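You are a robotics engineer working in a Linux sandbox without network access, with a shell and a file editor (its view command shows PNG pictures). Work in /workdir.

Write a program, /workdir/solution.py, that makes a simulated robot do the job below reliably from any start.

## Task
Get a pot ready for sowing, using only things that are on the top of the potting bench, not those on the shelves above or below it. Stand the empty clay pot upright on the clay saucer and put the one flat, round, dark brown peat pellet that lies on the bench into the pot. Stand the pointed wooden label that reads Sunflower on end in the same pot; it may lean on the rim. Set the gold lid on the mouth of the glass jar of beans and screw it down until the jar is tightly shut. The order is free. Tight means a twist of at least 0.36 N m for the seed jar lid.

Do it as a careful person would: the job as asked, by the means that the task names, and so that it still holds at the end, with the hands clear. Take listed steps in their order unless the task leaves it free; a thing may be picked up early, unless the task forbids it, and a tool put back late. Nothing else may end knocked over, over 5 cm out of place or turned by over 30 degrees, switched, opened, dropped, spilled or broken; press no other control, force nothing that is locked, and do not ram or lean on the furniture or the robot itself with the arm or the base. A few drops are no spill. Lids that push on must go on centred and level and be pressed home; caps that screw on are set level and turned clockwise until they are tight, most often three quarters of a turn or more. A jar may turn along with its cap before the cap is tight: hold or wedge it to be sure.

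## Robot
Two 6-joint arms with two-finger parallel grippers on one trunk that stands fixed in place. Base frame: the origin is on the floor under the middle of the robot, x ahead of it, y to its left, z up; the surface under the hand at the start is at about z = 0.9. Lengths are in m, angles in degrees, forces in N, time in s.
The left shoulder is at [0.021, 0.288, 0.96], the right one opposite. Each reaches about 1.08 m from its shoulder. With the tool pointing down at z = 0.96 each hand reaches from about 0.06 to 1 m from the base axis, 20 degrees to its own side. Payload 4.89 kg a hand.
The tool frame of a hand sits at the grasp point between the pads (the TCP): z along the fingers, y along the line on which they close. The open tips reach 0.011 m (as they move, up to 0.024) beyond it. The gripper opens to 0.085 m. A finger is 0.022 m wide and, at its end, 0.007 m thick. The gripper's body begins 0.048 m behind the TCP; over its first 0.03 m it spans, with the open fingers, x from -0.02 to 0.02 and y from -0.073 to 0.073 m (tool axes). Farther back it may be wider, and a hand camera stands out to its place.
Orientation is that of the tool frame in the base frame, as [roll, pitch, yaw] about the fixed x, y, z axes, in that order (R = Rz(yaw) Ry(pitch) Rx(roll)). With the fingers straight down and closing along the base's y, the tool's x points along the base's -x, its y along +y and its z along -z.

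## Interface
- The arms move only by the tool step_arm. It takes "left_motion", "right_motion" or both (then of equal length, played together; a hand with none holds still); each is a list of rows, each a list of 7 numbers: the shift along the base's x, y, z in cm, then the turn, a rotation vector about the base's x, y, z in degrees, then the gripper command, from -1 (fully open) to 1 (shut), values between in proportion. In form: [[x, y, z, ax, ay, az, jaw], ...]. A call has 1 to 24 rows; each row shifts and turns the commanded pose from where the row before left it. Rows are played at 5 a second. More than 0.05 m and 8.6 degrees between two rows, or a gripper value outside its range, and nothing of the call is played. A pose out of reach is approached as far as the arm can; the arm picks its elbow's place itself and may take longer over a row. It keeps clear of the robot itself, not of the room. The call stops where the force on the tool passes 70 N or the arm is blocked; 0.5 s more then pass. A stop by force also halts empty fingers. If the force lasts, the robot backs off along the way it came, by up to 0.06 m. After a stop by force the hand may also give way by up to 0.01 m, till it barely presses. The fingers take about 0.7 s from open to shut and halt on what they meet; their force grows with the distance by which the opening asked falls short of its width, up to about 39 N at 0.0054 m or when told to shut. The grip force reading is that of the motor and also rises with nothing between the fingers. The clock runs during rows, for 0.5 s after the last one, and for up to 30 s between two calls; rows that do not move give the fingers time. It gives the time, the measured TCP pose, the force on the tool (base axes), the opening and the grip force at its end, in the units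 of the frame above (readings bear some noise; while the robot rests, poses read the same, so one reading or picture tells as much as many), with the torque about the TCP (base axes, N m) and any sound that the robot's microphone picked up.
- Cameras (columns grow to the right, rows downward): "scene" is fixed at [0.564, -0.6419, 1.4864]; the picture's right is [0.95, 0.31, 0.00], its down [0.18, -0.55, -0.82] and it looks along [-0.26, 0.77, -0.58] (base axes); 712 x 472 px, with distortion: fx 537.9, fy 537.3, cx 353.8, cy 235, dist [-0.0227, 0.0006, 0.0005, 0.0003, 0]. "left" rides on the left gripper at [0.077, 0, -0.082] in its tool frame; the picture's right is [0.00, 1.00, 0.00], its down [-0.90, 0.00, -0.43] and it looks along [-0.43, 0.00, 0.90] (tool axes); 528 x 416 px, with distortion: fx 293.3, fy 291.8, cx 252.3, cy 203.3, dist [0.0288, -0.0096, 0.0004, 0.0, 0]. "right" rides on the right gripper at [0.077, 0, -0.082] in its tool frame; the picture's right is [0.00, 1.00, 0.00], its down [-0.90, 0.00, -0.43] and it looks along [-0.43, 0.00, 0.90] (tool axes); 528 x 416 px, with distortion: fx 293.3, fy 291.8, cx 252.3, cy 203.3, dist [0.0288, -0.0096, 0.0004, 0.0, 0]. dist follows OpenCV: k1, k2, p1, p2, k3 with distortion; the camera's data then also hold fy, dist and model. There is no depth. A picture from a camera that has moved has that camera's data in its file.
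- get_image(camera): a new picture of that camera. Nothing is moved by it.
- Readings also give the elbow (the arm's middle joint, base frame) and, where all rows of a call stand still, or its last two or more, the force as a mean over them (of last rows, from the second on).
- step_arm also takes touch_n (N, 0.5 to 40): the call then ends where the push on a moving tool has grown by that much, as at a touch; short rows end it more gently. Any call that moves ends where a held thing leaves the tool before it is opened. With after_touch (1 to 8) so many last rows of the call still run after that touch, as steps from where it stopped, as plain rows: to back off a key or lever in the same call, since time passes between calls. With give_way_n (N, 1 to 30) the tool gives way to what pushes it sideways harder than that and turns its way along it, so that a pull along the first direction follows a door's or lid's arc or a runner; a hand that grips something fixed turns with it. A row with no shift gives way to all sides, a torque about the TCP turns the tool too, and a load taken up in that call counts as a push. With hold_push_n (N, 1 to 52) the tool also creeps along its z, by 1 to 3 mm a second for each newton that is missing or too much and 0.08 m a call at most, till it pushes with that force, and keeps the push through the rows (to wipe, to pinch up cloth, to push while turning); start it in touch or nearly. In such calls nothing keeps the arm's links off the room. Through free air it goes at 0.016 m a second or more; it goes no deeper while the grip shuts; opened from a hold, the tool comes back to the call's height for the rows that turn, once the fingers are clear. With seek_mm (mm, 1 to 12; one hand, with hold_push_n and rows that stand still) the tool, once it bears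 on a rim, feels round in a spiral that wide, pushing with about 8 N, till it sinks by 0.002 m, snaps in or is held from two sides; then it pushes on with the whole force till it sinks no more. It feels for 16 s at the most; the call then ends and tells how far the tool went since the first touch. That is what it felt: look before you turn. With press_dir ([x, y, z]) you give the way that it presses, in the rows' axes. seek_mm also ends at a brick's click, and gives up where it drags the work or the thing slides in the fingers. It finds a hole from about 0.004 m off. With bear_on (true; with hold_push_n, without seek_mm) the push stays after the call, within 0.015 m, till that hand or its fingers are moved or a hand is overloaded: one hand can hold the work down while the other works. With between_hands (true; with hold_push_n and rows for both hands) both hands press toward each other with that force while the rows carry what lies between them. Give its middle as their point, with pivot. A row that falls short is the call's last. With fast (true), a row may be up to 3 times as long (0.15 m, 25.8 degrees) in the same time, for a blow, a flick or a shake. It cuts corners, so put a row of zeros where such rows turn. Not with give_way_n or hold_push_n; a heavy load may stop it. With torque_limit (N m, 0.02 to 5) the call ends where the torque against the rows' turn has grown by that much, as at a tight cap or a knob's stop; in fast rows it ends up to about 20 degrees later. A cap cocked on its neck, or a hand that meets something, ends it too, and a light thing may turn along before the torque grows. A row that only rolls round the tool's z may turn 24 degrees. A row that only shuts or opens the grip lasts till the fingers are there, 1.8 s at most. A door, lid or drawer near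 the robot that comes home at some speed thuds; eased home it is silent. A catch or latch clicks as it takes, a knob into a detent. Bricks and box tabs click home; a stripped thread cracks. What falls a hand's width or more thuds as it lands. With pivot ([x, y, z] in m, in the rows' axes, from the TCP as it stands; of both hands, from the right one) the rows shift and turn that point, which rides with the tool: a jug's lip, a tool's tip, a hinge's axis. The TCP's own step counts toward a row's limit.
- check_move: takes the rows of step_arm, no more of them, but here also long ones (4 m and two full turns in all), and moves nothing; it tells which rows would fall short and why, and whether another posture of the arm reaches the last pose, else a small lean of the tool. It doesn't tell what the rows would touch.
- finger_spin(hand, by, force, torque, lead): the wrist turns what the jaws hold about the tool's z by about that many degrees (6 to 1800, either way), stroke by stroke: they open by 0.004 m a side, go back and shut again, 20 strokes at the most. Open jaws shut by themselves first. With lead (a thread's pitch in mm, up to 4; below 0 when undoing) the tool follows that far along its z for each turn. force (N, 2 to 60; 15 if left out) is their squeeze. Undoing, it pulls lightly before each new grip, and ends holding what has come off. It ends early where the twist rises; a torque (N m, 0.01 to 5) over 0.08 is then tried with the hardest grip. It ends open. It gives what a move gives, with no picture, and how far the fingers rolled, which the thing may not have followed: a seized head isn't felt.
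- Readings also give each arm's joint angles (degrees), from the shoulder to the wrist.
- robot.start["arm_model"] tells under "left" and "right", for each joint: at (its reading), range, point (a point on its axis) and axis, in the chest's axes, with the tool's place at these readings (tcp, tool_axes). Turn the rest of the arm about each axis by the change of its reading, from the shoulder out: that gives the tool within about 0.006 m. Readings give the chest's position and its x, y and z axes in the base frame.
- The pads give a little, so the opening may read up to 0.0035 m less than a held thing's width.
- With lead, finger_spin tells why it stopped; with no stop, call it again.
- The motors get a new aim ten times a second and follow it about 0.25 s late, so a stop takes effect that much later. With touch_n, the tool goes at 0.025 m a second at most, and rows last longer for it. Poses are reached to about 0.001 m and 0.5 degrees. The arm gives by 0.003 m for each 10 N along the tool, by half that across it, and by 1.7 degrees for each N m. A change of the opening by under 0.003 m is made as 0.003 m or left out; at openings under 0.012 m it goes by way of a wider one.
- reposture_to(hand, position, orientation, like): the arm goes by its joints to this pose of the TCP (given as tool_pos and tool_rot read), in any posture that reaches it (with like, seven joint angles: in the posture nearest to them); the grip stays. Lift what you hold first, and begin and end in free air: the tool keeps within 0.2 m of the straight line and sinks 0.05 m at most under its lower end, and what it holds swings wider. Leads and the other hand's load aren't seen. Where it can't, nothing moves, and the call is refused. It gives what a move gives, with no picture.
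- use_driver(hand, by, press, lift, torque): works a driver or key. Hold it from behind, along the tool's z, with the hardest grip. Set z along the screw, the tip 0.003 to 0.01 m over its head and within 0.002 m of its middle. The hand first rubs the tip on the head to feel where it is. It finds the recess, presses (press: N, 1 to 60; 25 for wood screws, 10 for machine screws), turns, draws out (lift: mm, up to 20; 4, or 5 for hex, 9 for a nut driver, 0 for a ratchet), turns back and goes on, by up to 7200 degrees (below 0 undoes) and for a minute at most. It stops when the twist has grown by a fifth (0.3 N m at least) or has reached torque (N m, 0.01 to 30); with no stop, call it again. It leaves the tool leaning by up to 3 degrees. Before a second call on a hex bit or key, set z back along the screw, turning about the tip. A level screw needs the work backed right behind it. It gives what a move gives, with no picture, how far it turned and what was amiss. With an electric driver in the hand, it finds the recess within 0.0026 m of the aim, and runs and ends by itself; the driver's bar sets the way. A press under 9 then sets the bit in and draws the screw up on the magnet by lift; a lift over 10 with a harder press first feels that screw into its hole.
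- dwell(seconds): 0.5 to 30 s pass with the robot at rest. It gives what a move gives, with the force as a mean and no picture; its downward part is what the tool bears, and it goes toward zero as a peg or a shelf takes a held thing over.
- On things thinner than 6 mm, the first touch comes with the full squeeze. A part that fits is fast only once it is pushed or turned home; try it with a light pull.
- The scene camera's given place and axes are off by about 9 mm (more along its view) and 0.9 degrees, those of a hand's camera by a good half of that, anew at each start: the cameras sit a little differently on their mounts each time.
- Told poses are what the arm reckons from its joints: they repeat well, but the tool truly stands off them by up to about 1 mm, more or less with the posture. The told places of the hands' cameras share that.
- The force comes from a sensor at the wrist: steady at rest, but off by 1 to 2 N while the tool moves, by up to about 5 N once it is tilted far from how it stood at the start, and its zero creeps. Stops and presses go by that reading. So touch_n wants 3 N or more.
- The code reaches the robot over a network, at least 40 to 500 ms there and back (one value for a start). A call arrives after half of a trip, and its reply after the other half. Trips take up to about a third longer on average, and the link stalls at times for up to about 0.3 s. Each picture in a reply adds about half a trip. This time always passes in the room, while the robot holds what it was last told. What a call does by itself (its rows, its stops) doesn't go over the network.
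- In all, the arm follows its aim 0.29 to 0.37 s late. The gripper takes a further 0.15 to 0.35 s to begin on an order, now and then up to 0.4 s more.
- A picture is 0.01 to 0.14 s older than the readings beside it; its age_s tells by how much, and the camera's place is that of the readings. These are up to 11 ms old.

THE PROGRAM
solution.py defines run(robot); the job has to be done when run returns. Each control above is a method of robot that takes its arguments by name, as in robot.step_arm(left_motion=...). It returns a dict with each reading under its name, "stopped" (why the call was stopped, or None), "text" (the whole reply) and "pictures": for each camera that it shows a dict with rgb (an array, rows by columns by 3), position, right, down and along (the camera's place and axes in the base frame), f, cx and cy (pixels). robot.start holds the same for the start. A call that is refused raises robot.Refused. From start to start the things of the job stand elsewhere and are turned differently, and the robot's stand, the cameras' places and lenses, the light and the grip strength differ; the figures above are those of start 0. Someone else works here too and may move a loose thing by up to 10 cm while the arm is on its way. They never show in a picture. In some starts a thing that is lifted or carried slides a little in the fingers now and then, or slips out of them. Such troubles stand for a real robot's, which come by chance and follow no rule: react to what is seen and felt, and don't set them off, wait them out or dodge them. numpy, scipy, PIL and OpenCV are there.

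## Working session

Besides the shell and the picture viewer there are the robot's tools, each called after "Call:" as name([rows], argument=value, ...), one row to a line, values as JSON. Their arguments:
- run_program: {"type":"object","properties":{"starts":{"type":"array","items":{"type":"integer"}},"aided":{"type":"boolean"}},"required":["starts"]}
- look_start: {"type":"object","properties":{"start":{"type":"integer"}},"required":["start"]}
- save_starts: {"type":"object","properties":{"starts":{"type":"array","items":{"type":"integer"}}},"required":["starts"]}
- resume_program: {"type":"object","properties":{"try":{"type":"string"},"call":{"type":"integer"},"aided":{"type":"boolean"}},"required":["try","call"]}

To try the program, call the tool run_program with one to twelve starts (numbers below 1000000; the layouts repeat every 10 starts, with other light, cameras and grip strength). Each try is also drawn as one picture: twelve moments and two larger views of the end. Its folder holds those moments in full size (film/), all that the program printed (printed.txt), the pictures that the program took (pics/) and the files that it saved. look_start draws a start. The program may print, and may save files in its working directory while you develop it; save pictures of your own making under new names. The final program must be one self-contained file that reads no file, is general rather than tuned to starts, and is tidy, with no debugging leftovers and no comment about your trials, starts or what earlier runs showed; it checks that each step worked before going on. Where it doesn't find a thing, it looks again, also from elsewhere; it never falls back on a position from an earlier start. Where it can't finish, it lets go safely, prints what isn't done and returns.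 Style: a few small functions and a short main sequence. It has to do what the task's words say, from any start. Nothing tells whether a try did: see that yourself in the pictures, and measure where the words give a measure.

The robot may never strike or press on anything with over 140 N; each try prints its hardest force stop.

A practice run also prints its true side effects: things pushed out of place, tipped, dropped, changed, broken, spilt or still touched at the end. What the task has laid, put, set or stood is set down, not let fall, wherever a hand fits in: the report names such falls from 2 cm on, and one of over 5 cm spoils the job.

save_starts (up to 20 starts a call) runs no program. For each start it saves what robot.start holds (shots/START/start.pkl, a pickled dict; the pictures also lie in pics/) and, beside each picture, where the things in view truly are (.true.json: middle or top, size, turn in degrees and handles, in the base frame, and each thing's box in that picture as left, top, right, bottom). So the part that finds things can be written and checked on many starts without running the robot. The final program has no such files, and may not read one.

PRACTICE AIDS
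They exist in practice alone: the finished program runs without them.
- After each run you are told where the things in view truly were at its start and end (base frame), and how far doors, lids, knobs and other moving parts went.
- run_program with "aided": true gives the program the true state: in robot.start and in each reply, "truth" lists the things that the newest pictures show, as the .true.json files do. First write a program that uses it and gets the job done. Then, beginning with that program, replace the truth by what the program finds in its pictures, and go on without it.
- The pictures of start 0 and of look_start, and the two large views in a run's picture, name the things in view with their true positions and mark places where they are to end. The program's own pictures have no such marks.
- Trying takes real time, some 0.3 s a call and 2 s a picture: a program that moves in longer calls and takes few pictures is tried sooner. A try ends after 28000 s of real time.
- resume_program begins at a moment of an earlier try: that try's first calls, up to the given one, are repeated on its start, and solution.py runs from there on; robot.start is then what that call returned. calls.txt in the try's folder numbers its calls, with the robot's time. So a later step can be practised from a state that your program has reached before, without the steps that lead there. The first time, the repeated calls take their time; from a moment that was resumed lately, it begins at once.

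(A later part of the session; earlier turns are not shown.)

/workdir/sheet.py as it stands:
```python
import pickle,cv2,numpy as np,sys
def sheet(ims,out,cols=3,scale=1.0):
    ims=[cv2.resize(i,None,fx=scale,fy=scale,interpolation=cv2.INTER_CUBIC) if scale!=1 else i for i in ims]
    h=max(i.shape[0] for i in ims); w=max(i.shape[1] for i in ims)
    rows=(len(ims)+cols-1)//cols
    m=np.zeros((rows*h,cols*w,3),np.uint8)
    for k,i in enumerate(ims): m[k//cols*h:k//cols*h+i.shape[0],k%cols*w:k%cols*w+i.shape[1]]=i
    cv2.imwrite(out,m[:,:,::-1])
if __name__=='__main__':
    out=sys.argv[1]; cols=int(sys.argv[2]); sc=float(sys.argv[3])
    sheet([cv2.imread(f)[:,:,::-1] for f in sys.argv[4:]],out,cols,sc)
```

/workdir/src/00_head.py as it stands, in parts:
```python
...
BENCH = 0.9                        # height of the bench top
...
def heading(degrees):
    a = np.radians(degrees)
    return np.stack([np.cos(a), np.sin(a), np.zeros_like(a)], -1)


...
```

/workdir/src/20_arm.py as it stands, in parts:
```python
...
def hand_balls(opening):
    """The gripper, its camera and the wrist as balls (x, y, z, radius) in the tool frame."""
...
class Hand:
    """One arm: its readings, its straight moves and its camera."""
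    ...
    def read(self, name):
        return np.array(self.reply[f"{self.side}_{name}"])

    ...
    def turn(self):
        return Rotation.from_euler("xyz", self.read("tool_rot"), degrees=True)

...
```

Call:
run_program(starts=[1,2,3,4,5,6,7,8,9,10,11,12], aided=true)

```text
start 1: the program ran to its end; ended at 133 s after 97 calls; force stops 0; side effects: none; picture: runs/007_start1/film.png
truly, at the start (base frame, m): clay pot middle [0.319, -0.152, 0.937], turned -49.0 degrees; clay saucer middle [0.678, 0.051, 0.907], turned -108.0 degrees; peat pellet middle [0.601, -0.06, 0.904], turned -12.0 degrees; plant label middle [0.556, -0.304, 0.901], turned 149.0 degrees; seed jar middle [0.461, -0.095, 0.944], turned 11.0 degrees; peat pellet middle [0.724, 0.058, 1.364], turned -90.0 degrees; peat pellet middle [0.722, -0.039, 1.364], turned -92.0 degrees; seed jar lid middle [0.4, 0.2, 0.906], turned -180.0 degrees; garden trowel middle [0.428, -0.43, 0.913], turned -172.0 degrees; heat mat dial middle [0.662, 0.208, 0.94], turned to -60.0 degrees (shut -60.0, open 60.0); spider plant middle [0.739, -0.223, 0.975], turned -180.0 degrees; bag sealer press arm middle [0.654, -0.6, 1.065], turned to -32.0 degrees (shut -32.0, open 0.0); heat mat middle [0.68, 0.348, 0.916], turned -90.0 degrees; bag sealer middle [0.66, -0.54, 0.945], turned 180.0 degrees
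truly, at the end (base frame, m): clay pot middle [0.319, -0.152, 0.937], turned -49.0 degrees; clay saucer middle [0.678, 0.051, 0.907], turned -108.0 degrees; peat pellet middle [0.601, -0.06, 0.904], turned -12.0 degrees; plant label middle [0.556, -0.304, 0.901], turned 149.0 degrees; seed jar middle [0.461, -0.095, 0.944], turned 11.0 degrees; seedling tray middle [0.41, 0.42, 0.934], turned -180.0 degrees; garden trowel middle [0.428, -0.43, 0.913], turned -172.0 degrees; seed jar lid middle [0.4, 0.2, 0.906], turned -180.0 degrees; seed pouch middle [0.38, -0.63, 0.901], its own corners [[0.417, -0.562, 0.9], [0.332, -0.569, 0.9], [0.343, -0.698, 0.9], [0.428, -0.691, 0.9]], 100% lying open; bag sealer press arm middle [0.654, -0.6, 1.065], turned to -32.0 degrees (shut -32.0, open 0.0); hand brush middle [0.47, -0.72, 0.939], turned -180.0 degrees; heat mat dial middle [0.662, 0.208, 0.94], turned to -60.0 degrees (shut -60.0, open 60.0); bag sealer middle [0.66, -0.54, 0.945], turned 180.0 degrees; heat mat middle [0.68, 0.348, 0.916], turned -90.0 degrees
truly, parts that move: heat mat dial turns from -60 (shut) to 60 (open) degrees: -60 at the start, -60 to -60 on the way, -60 at the end; bag sealer press arm turns from -32 (shut) to 0 (open) degrees: -32 at the start, -32 to -32 on the way, -32 at the end
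real 188.63628673553467

start 2: the program ran to its end; ended at 144 s after 95 calls; force stops 0; side effects: none; picture: runs/007_start2/film.png
truly, at the start (base frame, m): clay pot middle [0.406, 0.022, 0.937], turned -81.0 degrees; clay saucer middle [0.649, 0.083, 0.907], turned 159.0 degrees; peat pellet middle [0.512, -0.067, 0.904], turned 32.0 degrees; plant label middle [0.394, -0.173, 0.901], turned -180.0 degrees; seed jar middle [0.358, 0.228, 0.944], turned 119.0 degrees; garden trowel middle [0.478, -0.33, 0.913], turned -172.0 degrees; bag sealer press arm middle [0.704, -0.5, 1.065], turned to -32.0 degrees (shut -32.0, open 0.0); seed jar lid middle [0.45, 0.3, 0.906], turned 180.0 degrees; bag sealer middle [0.71, -0.44, 0.945], turned 180.0 degrees; seed pouch middle [0.43, -0.53, 0.901], its own corners [[0.467, -0.462, 0.9], [0.382, -0.469, 0.9], [0.393, -0.598, 0.9], [0.478, -0.591, 0.9]], 100% lying open; spider plant middle [0.789, -0.123, 0.975], turned 180.0 degrees; hand brush middle [0.52, -0.62, 0.939], turned 180.0 degrees; bag sealer plug middle [0.94, -0.33, 1.1], turned -90.0 degrees
truly, at the end (base frame, m): clay pot middle [0.483, 0.001, 0.937], turned -82.0 degrees; clay saucer middle [0.649, 0.083, 0.907], turned 159.0 degrees; peat pellet middle [0.512, -0.067, 0.904], turned 32.0 degrees; plant label middle [0.394, -0.173, 0.901], turned -180.0 degrees; seed jar middle [0.358, 0.228, 0.944], turned 119.0 degrees; garden trowel middle [0.478, -0.33, 0.913], turned -172.0 degrees; seed jar lid middle [0.45, 0.3, 0.906], turned 180.0 degrees; seedling tray middle [0.46, 0.52, 0.934], turned 180.0 degrees; seed pouch middle [0.43, -0.53, 0.901], its own corners [[0.467, -0.462, 0.9], [0.382, -0.469, 0.9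], [0.393, -0.598, 0.9], [0.478, -0.591, 0.9]], 100% lying open; hand brush middle [0.52, -0.62, 0.939], turned 180.0 degrees; bag sealer press arm middle [0.704, -0.5, 1.065], turned to -32.0 degrees (shut -32.0, open 0.0); heat mat dial middle [0.712, 0.308, 0.94], turned to -60.0 degrees (shut -60.0, open 60.0); bag sealer middle [0.71, -0.44, 0.945], turned 180.0 degrees
truly, parts that move: bag sealer press arm turns from -32 (shut) to 0 (open) degrees: -32 at the start, -32 to -32 on the way, -32 at the end; heat mat dial turns from -60 (shut) to 60 (open) degrees: -60 at the start, -60 to -60 on the way, -60 at the end
pellet 5 no clear way for the right hand
real 237.34796690940857

start 3: the program ran to its end; ended at 159 s after 97 calls; force stops 0; side effects: none; picture: runs/007_start3/film.png
truly, at the start (base frame, m): clay pot middle [0.414, -0.109, 0.937], turned 147.0 degrees; clay saucer middle [0.633, -0.019, 0.907], turned -17.0 degrees; peat pellet middle [0.482, -0.212, 0.904], turned -131.0 degrees; plant label middle [0.574, -0.244, 0.901], turned -110.0 degrees; seed jar middle [0.485, 0.026, 0.944], turned -142.0 degrees; garden trowel middle [0.527, -0.381, 0.913], turned -172.0 degrees; seed jar lid middle [0.5, 0.25, 0.906], turned 180.0 degrees
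truly, at the end (base frame, m): clay pot middle [0.414, -0.109, 0.937], turned 147.0 degrees; clay saucer middle [0.633, -0.019, 0.907], turned -17.0 degrees; peat pellet middle [0.5, -0.127, 0.904], turned -130.0 degrees; plant label middle [0.574, -0.244, 0.901], turned -110.0 degrees; seed jar middle [0.485, 0.026, 0.944], turned -142.0 degrees; garden trowel middle [0.527, -0.381, 0.913], turned -172.0 degrees; seedling tray middle [0.51, 0.47, 0.934], turned 180.0 degrees; seed chest thyme drawer middle [0.364, -0.722, 1.158], slid to 0.0 (shut 0.0, open 0.125); seed jar lid middle [0.5, 0.25, 0.906], turned 180.0 degrees; seed pouch middle [0.48, -0.58, 0.901], its own corners [[0.516, -0.512, 0.9], [0.432, -0.519, 0.9], [0.443, -0.649, 0.9], [0.528, -0.641, 0.9]], 100% lying open; seed chest radish drawer middle [0.468, -0.722, 1.158], slid to 0.0 (shut 0.0, open 0.125); hand brush middle [0.569, -0.67, 0.939], turned 180.0 degrees; seed chest cornflower drawer middle [0.572, -0.722, 1.158], slid to 0.0 (shut 0.0, open 0.125)
truly, parts that move: seed chest thyme drawer slides from 0 (shut) to 125 (open) mm: 0 at the start, 0 to 0 on the way, 0 at the end; seed chest radish drawer slides from 0 (shut) to 125 (open) mm: 0 at the start, 0 to 0 on the way, 0 at the end; seed chest cornflower drawer slides from 0 (shut) to 125 (open) mm: 0 at the start, 0 to 0 on the way, 0 at the end; heat mat dial turns from -60 (shut) to 60 (open) degrees: -60 at the start, -60 to -60 on the way, -60 at the end; bag sealer press arm turns from -32 (shut) to 0 (open) degrees: -32 at the start, -32 to -32 on the way, -32 at the end; seed chest parsley drawer slides from 0 (shut) to 125 (open) mm: 0 at the start, 0 to 0 on the way, 0 at the end
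real 213.89404225349426

start 4: the program ran to its end; ended at 176 s after 95 calls; force stops 0; side effects: none; picture: runs/007_start4/film.png
truly, at the start (base frame, m): clay pot middle [0.351, -0.097, 0.937], turned -2.0 degrees; clay saucer middle [0.596, -0.189, 0.907], turned 29.0 degrees; peat pellet middle [0.381, -0.175, 0.904], turned -76.0 degrees; plant label middle [0.376, -0.326, 0.901], turned 177.0 degrees; seed jar middle [0.519, -0.017, 0.944], turned 128.0 degrees; seed jar lid middle [0.45, 0.2, 0.906], turned -180.0 degrees; garden trowel middle [0.478, -0.43, 0.913], turned -172.0 degrees; heat mat dial middle [0.712, 0.208, 0.94], turned to -60.0 degrees (shut -60.0, open 60.0); seedling tray middle [0.46, 0.42, 0.934], turned -180.0 degrees; bag sealer press arm middle [0.704, -0.6, 1.065], turned to -32.0 degrees (shut -32.0, open 0.0); heat mat middle [0.73, 0.348, 0.916], turned -90.0 degrees; spider plant middle [0.789, -0.223, 0.975], turned -180.0 degrees
truly, at the end (base frame, m): clay pot middle [0.351, -0.097, 0.937], turned -2.0 degrees; clay saucer middle [0.596, -0.189, 0.907], turned 29.0 degrees; peat pellet middle [0.381, -0.175, 0.904], turned -76.0 degrees; plant label middle [0.376, -0.326, 0.901], turned 177.0 degrees; seed jar middle [0.519, -0.017, 0.944], turned 128.0 degrees; seedling tray middle [0.46, 0.42, 0.934], turned -180.0 degrees; garden trowel middle [0.478, -0.43, 0.913], turned -172.0 degrees; seed jar lid middle [0.45, 0.2, 0.906], turned -180.0 degrees; seed pouch middle [0.43, -0.63, 0.901], its own corners [[0.467, -0.562, 0.9], [0.382, -0.569, 0.9], [0.393, -0.698, 0.9], [0.478, -0.691, 0.9]], 100% lying open; hand brush middle [0.52, -0.72, 0.939], turned -180.0 degrees
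truly, parts that move: heat mat dial turns from -60 (shut) to 60 (open) degrees: -60 at the start, -60 to -60 on the way, -60 at the end; bag sealer press arm turns from -32 (shut) to 0 (open) degrees: -32 at the start, -32 to -32 on the way, -32 at the end
pellet 5 no clear way for the right hand
real 231.3730125427246

start 5: the program ran to its end; ended at 145 s after 105 calls; force stops 0; side effects: none; picture: runs/007_start5/film.png
truly, at the start (base frame, m): clay pot middle [0.394, -0.115, 0.937], turned -115.0 degrees; clay saucer middle [0.592, -0.043, 0.907], turned 3.0 degrees; peat pellet middle [0.467, 0.079, 0.904], turned -149.0 degrees; plant label middle [0.388, -0.222, 0.901], turned 136.0 degrees; seed jar middle [0.559, 0.086, 0.944], turned 109.0 degrees; seed jar lid middle [0.45, 0.25, 0.906], turned 180.0 degrees
truly, at the end (base frame, m): clay pot middle [0.394, -0.115, 0.937], turned -115.0 degrees; clay saucer middle [0.592, -0.043, 0.907], turned 3.0 degrees; peat pellet middle [0.467, 0.079, 0.904], turned -149.0 degrees; plant label middle [0.388, -0.222, 0.901], turned 136.0 degrees; seed jar middle [0.559, 0.086, 0.944], turned 109.0 degrees; garden trowel middle [0.477, -0.381, 0.913], turned -172.0 degrees; seedling tray middle [0.46, 0.47, 0.934], turned 180.0 degrees; seed jar lid middle [0.45, 0.25, 0.906], turned 180.0 degrees; seed chest thyme drawer middle [0.314, -0.722, 1.158], slid to 0.0 (shut 0.0, open 0.125); seed pouch middle [0.43, -0.58, 0.901], its own corners [[0.466, -0.512, 0.9], [0.382, -0.519, 0.9], [0.393, -0.649, 0.9], [0.478, -0.641, 0.9]], 100% lying open; seed chest radish drawer middle [0.418, -0.722, 1.158], slid to 0.0 (shut 0.0, open 0.125); hand brush middle [0.519, -0.67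, 0.939], turned 180.0 degrees; seed chest cornflower drawer middle [0.522, -0.722, 1.158], slid to 0.0 (shut 0.0, open 0.125); bag sealer press arm middle [0.704, -0.55, 1.065], turned to -32.0 degrees (shut -32.0, open 0.0); seed chest parsley drawer middle [0.626, -0.722, 1.158], slid to 0.0 (shut 0.0, open 0.125)
truly, parts that move: seed chest radish drawer slides from 0 (shut) to 125 (open) mm: 0 at the start, 0 to 0 on the way, 0 at the end; seed chest cornflower drawer slides from 0 (shut) to 125 (open) mm: 0 at the start, 0 to 0 on the way, 0 at the end; bag sealer press arm turns from -32 (shut) to 0 (open) degrees: -32 at the start, -32 to -32 on the way, -32 at the end; seed chest parsley drawer slides from 0 (shut) to 125 (open) mm: 0 at the start, 0 to 0 on the way, 0 at the end; heat mat dial turns from -60 (shut) to 60 (open) degrees: -60 at the start, -60 to -60 on the way, -60 at the end; seed chest thyme drawer slides from 0 (shut) to 125 (open) mm: 0 at the start, 0 to 0 on the way, 0 at the end
real 206.34692096710205

start 6: the program ran to its end; ended at 186 s after 97 calls; force stops 0; side effects: none; picture: runs/007_start6/film.png
truly, at the start (base frame, m): clay pot middle [0.395, -0.245, 0.937], turned -134.0 degrees; clay saucer middle [0.41, 0.038, 0.907], turned 81.0 degrees; peat pellet middle [0.583, -0.199, 0.904], turned 142.0 degrees; plant label middle [0.641, -0.284, 0.901], turned 88.0 degrees; seed jar middle [0.582, 0.135, 0.944], turned 107.0 degrees; plant label middle [0.768, -0.221, 1.361], turned -91.0 degrees; peat pellet middle [0.774, 0.108, 1.364], turned -90.0 degrees; peat pellet middle [0.772, 0.01, 1.364], turned -92.0 degrees; garden trowel middle [0.477, -0.381, 0.913], turned -172.0 degrees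; peat pellet middle [0.782, 0.059, 1.364], turned -94.0 degrees; plant label middle [0.804, -0.221, 1.361], turned -87.0 degrees; plant label middle [0.797, -0.34, 1.361], turned -93.0 degrees; seed jar lid middle [0.45, 0.25, 0.906], turned 180.0 degrees; plant label middle [0.836, -0.221, 1.361], turned -89.0 degrees; plant label middle [0.833, -0.34, 1.361], turned -91.0 degrees
truly, at the end (base frame, m): clay pot middle [0.457, -0.243, 0.937], turned -133.0 degrees; clay saucer middle [0.41, 0.038, 0.907], turned 81.0 degrees; peat pellet middle [0.583, -0.199, 0.904], turned 142.0 degrees; plant label middle [0.641, -0.284, 0.901], turned 88.0 degrees; seed jar middle [0.582, 0.135, 0.944], turned 107.0 degrees; garden trowel middle [0.477, -0.381, 0.913], turned -172.0 degrees; seedling tray middle [0.46, 0.47, 0.934], turned 180.0 degrees; seed jar lid middle [0.45, 0.25, 0.906], turned 180.0 degrees; seed pouch middle [0.43, -0.58, 0.901], its own corners [[0.466, -0.512, 0.9], [0.382, -0.519, 0.9], [0.393, -0.649, 0.9], [0.478, -0.641, 0.9]], 100% lying open; hand brush middle [0.519, -0.67, 0.939], turned 180.0 degrees
truly, parts that move: bag sealer press arm turns from -32 (shut) to 0 (open) degrees: -32 at the start, -32 to -32 on the way, -32 at the end; heat mat dial turns from -60 (shut) to 60 (open) degrees: -60 at the start, -60 to -60 on the way, -60 at the end
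real 282.7636480331421

start 7: the program ran to its end; ended at 140 s after 99 calls; force stops 0; side effects: none; picture: runs/007_start7/film.png
truly, at the start (base frame, m): clay pot middle [0.485, 0.014, 0.937], turned 160.0 degrees; clay saucer middle [0.62, -0.03, 0.907], turned 180.0 degrees; peat pellet middle [0.385, -0.2, 0.904], turned -119.0 degrees; plant label middle [0.494, -0.152, 0.901], turned 71.0 degrees; seed jar middle [0.652, 0.165, 0.944], turned -50.0 degrees; garden trowel middle [0.478, -0.33, 0.913], turned -172.0 degrees; seed jar lid middle [0.45, 0.3, 0.906], turned -180.0 degrees; peat pellet middle [0.774, 0.158, 1.364], turned -90.0 degrees; peat pellet middle [0.772, 0.061, 1.364], turned -92.0 degrees; peat pellet middle [0.782, 0.109, 1.364], turned -94.0 degrees
truly, at the end (base frame, m): clay pot middle [0.485, 0.014, 0.937], turned 160.0 degrees; clay saucer middle [0.62, -0.03, 0.907], turned 180.0 degrees; peat pellet middle [0.385, -0.2, 0.904], turned -119.0 degrees; plant label middle [0.494, -0.152, 0.901], turned 71.0 degrees; seed jar middle [0.652, 0.165, 0.944], turned -50.0 degrees; garden trowel middle [0.478, -0.33, 0.913], turned -172.0 degrees; seed jar lid middle [0.45, 0.3, 0.906], turned -180.0 degrees; seed pouch middle [0.43, -0.53, 0.901], its own corners [[0.467, -0.462, 0.9], [0.382, -0.469, 0.9], [0.393, -0.598, 0.9], [0.478, -0.591, 0.9]], 100% lying open; hand brush middle [0.52, -0.62, 0.939], turned -180.0 degrees; bag sealer press arm middle [0.704, -0.5, 1.065], turned to -32.0 degrees (shut -32.0, open 0.0); heat mat dial middle [0.712, 0.308, 0.94], turned to -60.0 degrees (shut -60.0, open 60.0); bag sealer middle [0.71, -0.44, 0.945], turned 180.0 degrees
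truly, parts that move: bag sealer press arm turns from -32 (shut) to 0 (open) degrees: -32 at the start, -32 to -32 on the way, -32 at the end; heat mat dial turns from -60 (shut) to 60 (open) degrees: -60 at the start, -60 to -60 on the way, -60 at the end
real 192.3700840473175

start 8: the program ran to its end; ended at 152 s after 99 calls; force stops 0; side effects: none; picture: runs/007_start8/film.png
truly, at the start (base frame, m): clay pot middle [0.44, -0.197, 0.937], turned 122.0 degrees; clay saucer middle [0.643, -0.198, 0.907], turned -9.0 degrees; peat pellet middle [0.595, -0.066, 0.904], turned -96.0 degrees; plant label middle [0.535, -0.239, 0.901], turned -82.0 degrees; seed jar middle [0.71, 0.093, 0.944], turned 107.0 degrees; seed jar lid middle [0.5, 0.25, 0.906], turned 180.0 degrees; garden trowel middle [0.527, -0.381, 0.913], turned -172.0 degrees; peat pellet middle [0.824, 0.108, 1.364], turned -90.0 degrees; plant label middle [0.818, -0.221, 1.361], turned -91.0 degrees; peat pellet middle [0.832, 0.059, 1.364], turned -94.0 degrees; peat pellet middle [0.822, 0.01, 1.364], turned -92.0 degrees; heat mat dial middle [0.762, 0.258, 0.94], turned to -60.0 degrees (shut -60.0, open 60.0); seedling tray middle [0.51, 0.47, 0.934], turned 180.0 degrees
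truly, at the end (base frame, m): clay pot middle [0.44, -0.197, 0.937], turned 122.0 degrees; clay saucer middle [0.643, -0.198, 0.907], turned -9.0 degrees; peat pellet middle [0.595, -0.066, 0.904], turned -96.0 degrees; plant label middle [0.535, -0.239, 0.901], turned -82.0 degrees; seed jar middle [0.71, 0.093, 0.944], turned 107.0 degrees; garden trowel middle [0.527, -0.381, 0.913], turned -172.0 degrees; seedling tray middle [0.51, 0.47, 0.934], turned 180.0 degrees; seed jar lid middle [0.5, 0.25, 0.906], turned 180.0 degrees; seed pouch middle [0.48, -0.58, 0.901], its own corners [[0.516, -0.512, 0.9], [0.432, -0.519, 0.9], [0.443, -0.649, 0.9], [0.528, -0.641, 0.9]], 100% lying open; hand brush middle [0.569, -0.67, 0.939], turned 180.0 degrees
truly, parts that move: heat mat dial turns from -60 (shut) to 60 (open) degrees: -60 at the start, -60 to -60 on the way, -60 at the end; bag sealer press arm turns from -32 (shut) to 0 (open) degrees: -32 at the start, -32 to -32 on the way, -32 at the end
real 205.15543055534363

start 9: the program ran to its end; ended at 141 s after 97 calls; force stops 0; side effects: none; picture: runs/007_start9/film.png
truly, at the start (base frame, m): clay pot middle [0.419, -0.111, 0.937], turned 23.0 degrees; clay saucer middle [0.577, -0.174, 0.907], turned -16.0 degrees; peat pellet middle [0.544, -0.026, 0.904], turned 71.0 degrees; plant label middle [0.582, -0.328, 0.901], turned -17.0 degrees; seed jar middle [0.756, 0.086, 0.944], turned 175.0 degrees; garden trowel middle [0.477, -0.431, 0.913], turned -172.0 degrees; seed jar lid middle [0.45, 0.2, 0.906], turned 180.0 degrees; peat pellet middle [0.772, -0.04, 1.364], turned -92.0 degrees; spider plant middle [0.789, -0.223, 0.975], turned 180.0 degrees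; peat pellet middle [0.774, 0.058, 1.364], turned -90.0 degrees; bag sealer press arm middle [0.704, -0.6, 1.065], turned to -32.0 degrees (shut -32.0, open 0.0); peat pellet middle [0.782, 0.009, 1.364], turned -94.0 degrees; peat pellet middle [0.825, -0.04, 1.364], turned -93.0 degrees
truly, at the end (base frame, m): clay pot middle [0.482, -0.05, 0.937], turned 24.0 degrees; clay saucer middle [0.577, -0.174, 0.907], turned -16.0 degrees; peat pellet middle [0.544, -0.026, 0.904], turned 71.0 degrees; plant label middle [0.582, -0.328, 0.901], turned -17.0 degrees; seed jar middle [0.756, 0.086, 0.944], turned 175.0 degrees; garden trowel middle [0.477, -0.431, 0.913], turned -172.0 degrees; seed jar lid middle [0.45, 0.2, 0.906], turned 180.0 degrees; seed pouch middle [0.43, -0.63, 0.901], its own corners [[0.466, -0.562, 0.9], [0.382, -0.569, 0.9], [0.393, -0.699, 0.9], [0.478, -0.691, 0.9]], 100% lying open; hand brush middle [0.519, -0.72, 0.939], turned 180.0 degrees; bag sealer press arm middle [0.704, -0.6, 1.065], turned to -32.0 degrees (shut -32.0, open 0.0)
truly, parts that move: bag sealer press arm turns from -32 (shut) to 0 (open) degrees: -32 at the start, -32 to -32 on the way, -32 at the end; heat mat dial turns from -60 (shut) to 60 (open) degrees: -60 at the start, -60 to -60 on the way, -60 at the end
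real 222.9222388267517

start 10: the program ran to its end; ended at 135 s after 101 calls; force stops 0; side effects: none; picture: runs/007_start10/film.png
truly, at the start (base frame, m): clay pot middle [0.355, -0.059, 0.937], turned -105.0 degrees; clay saucer middle [0.583, -0.063, 0.907], turned 156.0 degrees; peat pellet middle [0.458, 0.039, 0.904], turned -153.0 degrees; plant label middle [0.401, -0.202, 0.901], turned -90.0 degrees; seed jar middle [0.547, 0.082, 0.944], turned -62.0 degrees; seed jar lid middle [0.45, 0.25, 0.906], turned 180.0 degrees; garden trowel middle [0.477, -0.381, 0.913], turned -172.0 degrees; heat mat dial middle [0.712, 0.258, 0.94], turned to -60.0 degrees (shut -60.0, open 60.0); seedling tray middle [0.46, 0.47, 0.934], turned 180.0 degrees
truly, at the end (base frame, m): clay pot middle [0.369, -0.113, 0.937], turned -111.0 degrees; clay saucer middle [0.583, -0.063, 0.907], turned 156.0 degrees; peat pellet middle [0.458, 0.039, 0.904], turned -153.0 degrees; plant label middle [0.401, -0.202, 0.901], turned -90.0 degrees; seed jar middle [0.547, 0.082, 0.944], turned -62.0 degrees; garden trowel middle [0.477, -0.381, 0.913], turned -172.0 degrees; seedling tray middle [0.46, 0.47, 0.934], turned 180.0 degrees; seed jar lid middle [0.45, 0.25, 0.906], turned 180.0 degrees; seed pouch middle [0.43, -0.58, 0.901], its own corners [[0.466, -0.512, 0.9], [0.382, -0.519, 0.9], [0.393, -0.649, 0.9], [0.478, -0.641, 0.9]], 100% lying open; hand brush middle [0.519, -0.67, 0.939], turned 180.0 degrees; bag sealer press arm middle [0.704, -0.55, 1.065], turned to -32.0 degrees (shut -32.0, open 0.0)
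truly, parts that move: heat mat dial turns from -60 (shut) to 60 (open) degrees: -60 at the start, -60 to -60 on the way, -60 at the end; bag sealer press arm turns from -32 (shut) to 0 (open) degrees: -32 at the start, -32 to -32 on the way, -32 at the end
real 222.69893336296082

start 11: the program ran to its end; ended at 171 s after 97 calls; force stops 0; side effects: none; picture: runs/007_start11/film.png
truly, at the start (base frame, m): clay pot middle [0.319, -0.152, 0.937], turned -49.0 degrees; clay saucer middle [0.678, 0.051, 0.907], turned -108.0 degrees; peat pellet middle [0.601, -0.06, 0.904], turned -12.0 degrees; plant label middle [0.556, -0.304, 0.901], turned 149.0 degrees; seed jar middle [0.461, -0.095, 0.944], turned 11.0 degrees; seed jar lid middle [0.4, 0.2, 0.906], turned -180.0 degrees; garden trowel middle [0.428, -0.43, 0.913], turned -172.0 degrees; spider plant middle [0.739, -0.223, 0.975], turned -180.0 degrees; bag sealer press arm middle [0.654, -0.6, 1.065], turned to -32.0 degrees (shut -32.0, open 0.0); heat mat dial middle [0.662, 0.208, 0.94], turned to -60.0 degrees (shut -60.0, open 60.0)
truly, at the end (base frame, m): clay pot middle [0.319, -0.152, 0.937], turned -49.0 degrees; clay saucer middle [0.678, 0.051, 0.907], turned -108.0 degrees; peat pellet middle [0.601, -0.06, 0.904], turned -12.0 degrees; plant label middle [0.556, -0.304, 0.901], turned 149.0 degrees; seed jar middle [0.461, -0.095, 0.944], turned 11.0 degrees; seedling tray middle [0.41, 0.42, 0.934], turned -180.0 degrees; garden trowel middle [0.428, -0.43, 0.913], turned -172.0 degrees; seed jar lid middle [0.4, 0.2, 0.906], turned -180.0 degrees; seed pouch middle [0.38, -0.63, 0.901], its own corners [[0.417, -0.562, 0.9], [0.332, -0.569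, 0.9], [0.343, -0.698, 0.9], [0.428, -0.691, 0.9]], 100% lying open; hand brush middle [0.47, -0.72, 0.939], turned -180.0 degrees; heat mat dial middle [0.662, 0.208, 0.94], turned to -60.0 degrees (shut -60.0, open 60.0); bag sealer middle [0.66, -0.54, 0.945], turned 180.0 degrees; heat mat middle [0.68, 0.348, 0.916], turned -90.0 degrees; plant label middle [0.718, -0.271, 1.361], turned -91.0 degrees
truly, parts that move: bag sealer press arm turns from -32 (shut) to 0 (open) degrees: -32 at the start, -32 to -32 on the way, -32 at the end; heat mat dial turns from -60 (shut) to 60 (open) degrees: -60 at the start, -60 to -60 on the way, -60 at the end
real 222.97937035560608

start 12: the program ran to its end; ended at 144 s after 97 calls; force stops 0; side effects: none; picture: runs/007_start12/film.png
truly, at the start (base frame, m): clay pot middle [0.406, 0.022, 0.937], turned -81.0 degrees; clay saucer middle [0.649, 0.083, 0.907], turned 159.0 degrees; peat pellet middle [0.512, -0.067, 0.904], turned 32.0 degrees; plant label middle [0.394, -0.173, 0.901], turned -180.0 degrees; seed jar middle [0.358, 0.229, 0.944], turned 116.0 degrees; garden trowel middle [0.478, -0.33, 0.913], turned -172.0 degrees; seed jar lid middle [0.45, 0.3, 0.906], turned 180.0 degrees; seedling tray middle [0.46, 0.52, 0.934], turned 180.0 degrees; bag sealer press arm middle [0.704, -0.5, 1.065], turned to -32.0 degrees (shut -32.0, open 0.0); heat mat dial middle [0.712, 0.308, 0.94], turned to -60.0 degrees (shut -60.0, open 60.0); heat mat middle [0.73, 0.447, 0.916], turned -90.0 degrees; bag sealer middle [0.71, -0.44, 0.945], turned 180.0 degrees; seed chest cornflower drawer middle [0.522, -0.671, 1.158], slid to 0.0 (shut 0.0, open 0.125); seed pouch middle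 [0.43, -0.53, 0.901], its own corners [[0.467, -0.462, 0.9], [0.382, -0.469, 0.9], [0.393, -0.598, 0.9], [0.478, -0.591, 0.9]], 100% lying open; seed chest chili drawer middle [0.418, -0.671, 1.23], slid to 0.0 (shut 0.0, open 0.125); seed chest radish drawer middle [0.418, -0.671, 1.158], slid to 0.0 (shut 0.0, open 0.125)
truly, at the end (base frame, m): clay pot middle [0.406, 0.022, 0.937], turned -81.0 degrees; clay saucer middle [0.649, 0.083, 0.907], turned 159.0 degrees; peat pellet middle [0.512, -0.067, 0.904], turned 32.0 degrees; plant label middle [0.394, -0.173, 0.901], turned -180.0 degrees; seed jar middle [0.358, 0.229, 0.944], turned 116.0 degrees; seed chest thyme drawer middle [0.314, -0.671, 1.158], slid to 0.0 (shut 0.0, open 0.125); garden trowel middle [0.478, -0.33, 0.913], turned -172.0 degrees; seed chest cosmos drawer middle [0.314, -0.671, 1.23], slid to -0.0 (shut 0.0, open 0.125); seed chest radish drawer middle [0.418, -0.671, 1.158], slid to 0.0 (shut 0.0, open 0.125); seed chest chili drawer middle [0.418, -0.671, 1.23], slid to 0.0 (shut 0.0, open 0.125); seed jar lid middle [0.45, 0.3, 0.906], turned 180.0 degrees; seedling tray middle [0.46, 0.52, 0.934], turned 180.0 degrees; seed pouch middle [0.43, -0.53, 0.901], its own corners [[0.467, -0.462, 0.9], [0.382, -0.469, 0.9], [0.393, -0.598, 0.9], [0.478, -0.591, 0.9]], 100% lying open; seed chest cornflower drawer middle [0.522, -0.671, 1.158], slid to 0.0 (shut 0.0, open 0.125); hand brush middle [0.52, -0.62, 0.939], turned 180.0 degrees; bag sealer press arm middle [0.704, -0.5, 1.065], turned to -32.0 degrees (shut -32.0, open 0.0)
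truly, parts that move: bag sealer press arm turns from -32 (shut) to 0 (open) degrees: -32 at the start, -32 to -32 on the way, -32 at the end; heat mat dial turns from -60 (shut) to 60 (open) degrees: -60 at the start, -60 to -60 on the way, -60 at the end; seed chest cornflower drawer slides from 0 (shut) to 125 (open) mm: 0 at the start, 0 to 0 on the way, 0 at the end; seed chest chili drawer slides from 0 (shut) to 125 (open) mm: 0 at the start, 0 to 0 on the way, 0 at the end; seed chest radish drawer slides from 0 (shut) to 125 (open) mm: 0 at the start, 0 to 0 on the way, 0 at the end; seed chest thyme drawer slides from 0 (shut) to 125 (open) mm: 0 at the start, 0 to 0 on the way, 0 at the end; seed chest cosmos drawer slides from 0 (shut) to 125 (open) mm: -0 at the start, -0 to -0 on the way, -0 at the end; seed chest parsley drawer slides from 0 (shut) to 125 (open) mm: 0 at the start, 0 to 0 on the way, 0 at the end
real 207.56850481033325
```

```bash
cd /workdir; tail -n 3 runs/*/printed.txt | tail -45 | cut -c1-200 | grep -v '^$'
```

```text
     {'name': 'clay pot', 'centre': [0.355, -0.059, 0.937], 'yaw': -105.0, 'tilt': 0, 'foot_top_z': [0.9, 0.974]}
     {'name': 'peat pellet', 'centre': [0.355, -0.059, 0.91], 'yaw': -130.0, 'tilt': 0, 'foot_top_z': [0.906, 0.915]}
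==> runs/006_start0/printed.txt <==
     {'name': 'plant label', 'centre': [0.42, -0.17, 0.988], 'yaw': -93.0, 'tilt': 62, 'foot_top_z': [0.938, 1.037]}
back t 135.8 [0.421, -0.1651, 1.0297] [-179.9, -0.1, 87.1] F [0.6, -0.3, 0.1] T [0.04, 0.07, 0.0] w 0.018 ff 38.3 stop 
     {'name': 'plant label', 'centre': [0.422, -0.13, 1.007], 'yaw': -93.0, 'tilt': 0, 'foot_top_z': [1.005, 1.009]}
==> runs/007_start1/printed.txt <==
real 188.63628673553467
==> runs/007_start10/printed.txt <==
real 222.69893336296082
==> runs/007_start11/printed.txt <==
real 222.97937035560608
==> runs/007_start12/printed.txt <==
real 207.56850481033325
==> runs/007_start2/printed.txt <==
pellet 5 no clear way for the right hand
real 237.34796690940857
==> runs/007_start3/printed.txt <==
real 213.89404225349426
==> runs/007_start4/printed.txt <==
pellet 5 no clear way for the right hand
real 231.3730125427246
==> runs/007_start5/printed.txt <==
real 206.34692096710205
==> runs/007_start6/printed.txt <==
real 282.7636480331421
==> runs/007_start7/printed.txt <==
real 192.3700840473175
==> runs/007_start8/printed.txt <==
real 205.15543055534363
==> runs/007_start9/printed.txt <==
real 222.9222388267517
```

```bash
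cd /workdir; cat > src/10_view.py <<'E'

# ---------------------------------------------------------------- pictures

class View:
    """A picture of a hand camera: how base points fall into it, and its colours against the bench's wood."""

    def __init__(self, picture, hand):
        self.picture, self.hand = picture, hand
        self.aim(hand.mount)
        logs = np.log(cv2.GaussianBlur(picture["rgb"].astype(np.float32), (0, 0), 0.8) + 4.0)
        self.hidden = np.zeros(logs.shape[:2], np.float32)
        axes = hand.turn.as_matrix()
        for *centre, radius in np.vstack([hand_balls(hand.width), hand.load]):
            centre = hand.read("tool_pos") + axes @ centre
            depth = (centre - self.eye) @ self.axes[2]
            if depth > 0.04:
                size = picture["f"] * (radius + 0.005) * np.linalg.norm(centre - self.eye) / depth**2
                cv2.circle(self.hidden, [int(v) for v in self.project(centre)], int(size), 1.0, -1)
        colour = np.dstack([logs[..., 0] - logs[..., 1], logs[..., 1] - logs[..., 2], logs.mean(-1)])
        on_bench = self.sample(np.dstack([colour, self.hidden]), plane((0.38, 0.85, -0.4, 0.3), 0.008, BENCH), 1.0)
        on_bench = on_bench[on_bench[..., 3] < 0.5][:, :3]
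        if hand.wood is None:
            hand.wood = np.median(on_bench[:, :2], axis=0)
        wooden = np.abs(on_bench[:, :2] - hand.wood).max(1) < 0.12
        wood = np.median(on_bench[wooden], axis=0) if wooden.sum() > 50 else np.r_[hand.wood, np.median(colour[..., 2])]
        self.red, self.yellow, self.light = np.moveaxis((colour - wood).astype(np.float32), -1, 0)

    def aim(self, mount):
        told = np.array([self.picture[name] for name in ("right", "down", "along")])
        self.eye = self.picture["position"] + mount[:3] @ told
        self.axes = Rotation.from_rotvec(mount[3:]).as_matrix() @ told

    def project(self, points):
        lens = self.picture
        x, y, z = np.moveaxis((points - self.eye) @ self.axes.T, -1, 0)
        z = np.maximum(z, 1e-4)
        x, y = x / z, y / z
        k1, k2, p1, p2, k3 = lens["dist"]
        r2 = np.minimum(x * x + y * y, 2.0)
        scale = 1 + r2 * (k1 + r2 * (k2 + r2 * k3))
        x, y = np.clip(x, -5, 5), np.clip(y, -5, 5)
        x, y = x * scale + 2 * p1 * x * y + p2 * (r2 + 2 * x * x), y * scale + p1 * (r2 + 2 * y * y) + 2 * p2 * x * y
        return np.stack([lens["f"] * x + lens["cx"], lens["fy"] * y + lens["cy"]], -1)

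    def sample(self, image, points, outside=0.0):
        """The image's values at a grid (rows, columns, 3) of base points."""
        pixels = self.project(points).astype(np.float32)
        return cv2.remap(image, pixels, None, cv2.INTER_LINEAR, borderValue=(outside,) * 4)

    def sees(self, points):
        return self.sample(self.hidden, points, 1.0) < 0.01


def plane(area, cell, z):
    x, y = np.meshgrid(np.arange(area[0], area[1], cell), np.arange(area[2], area[3], cell), indexing="ij")
    return np.stack([x, y, np.full_like(x, z)], -1)

E
cat > data.py <<'E'
import pickle, glob, cv2, numpy as np, types, sys
src=''.join(open(f).read() for f in sorted(glob.glob('/workdir/src/*.py')))
S=types.ModuleType('S'); exec(compile(src,'src','exec'),S.__dict__)
class FakeRobot: start={}
def load(run):
    shots=pickle.load(open(f'{run}/shots.pkl','rb'))
    for s in shots: s['pic']['rgb']=cv2.imdecode(s['pic']['rgb'],1)
    return shots
def hands(): return {k:S.Hand(FakeRobot,k) for k in ('left','right')}
def view(s,H):
    h=H[s['side']]; h.reply={f"{h.side}_tool_pos":s['pos'],f"{h.side}_tool_rot":s['rot'],f"{h.side}_grip_width":s['width']}
    h.load=s.get('load',np.zeros((0,4)))
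    return S.View(s['pic'],h)
RUNS=sorted(glob.glob('/workdir/runs/007_*'),key=lambda r:int(r.split('start')[1]))
E
python3 - <<'E'
from data import *
from sheet import sheet
st={}
ims=[]
for run in RUNS:
    H=hands(); shots=load(run)
    for s in shots:
        v=view(s,H); n=s['tag']
        if n=='survey' or n not in s['seen']: continue
        x,y,z,yaw=s['truth'][n]
        hz={'pot':0.07,'saucer':0.008,'pellet':0.009,'lid':0.012,'jar':0.02,'label':0.003}[n]
        P=S.plane((x-.008,x+.008,y-.008,y+.008),0.002,z+hz)
        if n=='label': P=S.plane((-.002,.002,-.002,.002),0.001,0)+np.array([x,y,z+hz])+0.02*S.heading(yaw)
        st.setdefault(n,[]).append([np.median(v.sample(m,P)) for m in (v.red,v.yellow,v.light)])
    print(run[-7:],H['left'].wood.round(2),H['right'].wood.round(2))
for n,a in st.items(): print(n,len(a),np.percentile(a,[0,5,50,95,100],axis=0).T.round(2).tolist())
for run,k in ((RUNS[0],16),(RUNS[1],15),(RUNS[6],5),(RUNS[8],17)):
    H=hands(); shots=load(run); [view(s,H) for s in shots[:8]]
    v=view(shots[k],H); g=lambda m,sc:np.dstack([np.clip(128+m*sc,0,255).astype(np.uint8)]*3)
    im=shots[k]['pic']['rgb'].copy(); im[v.hidden>0,2]=160
    ims+=[im,g(v.red,600),g(v.yellow,400),g(v.light,200)]
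sheet(ims,'view/a.png',4,0.7)
E
```

```text
_start1 [0.17 0.28] [0.22 0.32]
_start2 [0.19 0.34] [0.22 0.35]
_start3 [0.13 0.21] [0.15 0.22]
_start4 [0.14 0.25] [0.17 0.26]
_start5 [0.12 0.26] [0.17 0.28]
_start6 [0.22 0.3 ] [0.17 0.25]
_start7 [0.29 0.35] [0.22 0.29]
_start8 [0.19 0.3 ] [0.19 0.29]
_start9 [0.16 0.28] [0.21 0.28]
start10 [0.19 0.26] [0.21 0.23]
start11 [0.18 0.23] [0.18 0.23]
start12 [0.2  0.34] [0.19 0.36]
lid 72 [[-0.0, 0.01, 0.07, 0.12, 0.12], [0.43, 0.44, 0.5, 0.62, 0.71], [-0.7, -0.58, -0.39, 0.02, 0.09]]
jar 60 [[0.18, 0.2, 0.28, 0.69, 0.73], [-0.19, -0.17, -0.11, 0.0, 0.01], [-1.51, -1.38, -0.94, -0.79, -0.64]]
pot 60 [[0.34, 0.38, 0.48, 0.95, 1.0], [-0.04, -0.02, 0.04, 0.43, 0.53], [-2.08, -1.95, -0.89, -0.42, -0.36]]
saucer 72 [[0.35, 0.36, 0.37, 0.39, 0.39], [0.0, 0.02, 0.04, 0.05, 0.06], [-0.22, -0.18, -0.1, -0.01, 0.04]]
pellet 70 [[0.0, 0.04, 0.05, 0.08, 0.09], [-0.14, -0.12, -0.1, -0.07, -0.06], [-0.86, -0.77, -0.58, -0.51, -0.48]]
label 72 [[-0.07, -0.07, -0.04, -0.02, 0.02], [-0.01, -0.01, 0.0, 0.03, 0.04], [-0.08, 0.01, 0.35, 0.43, 0.44]]
```

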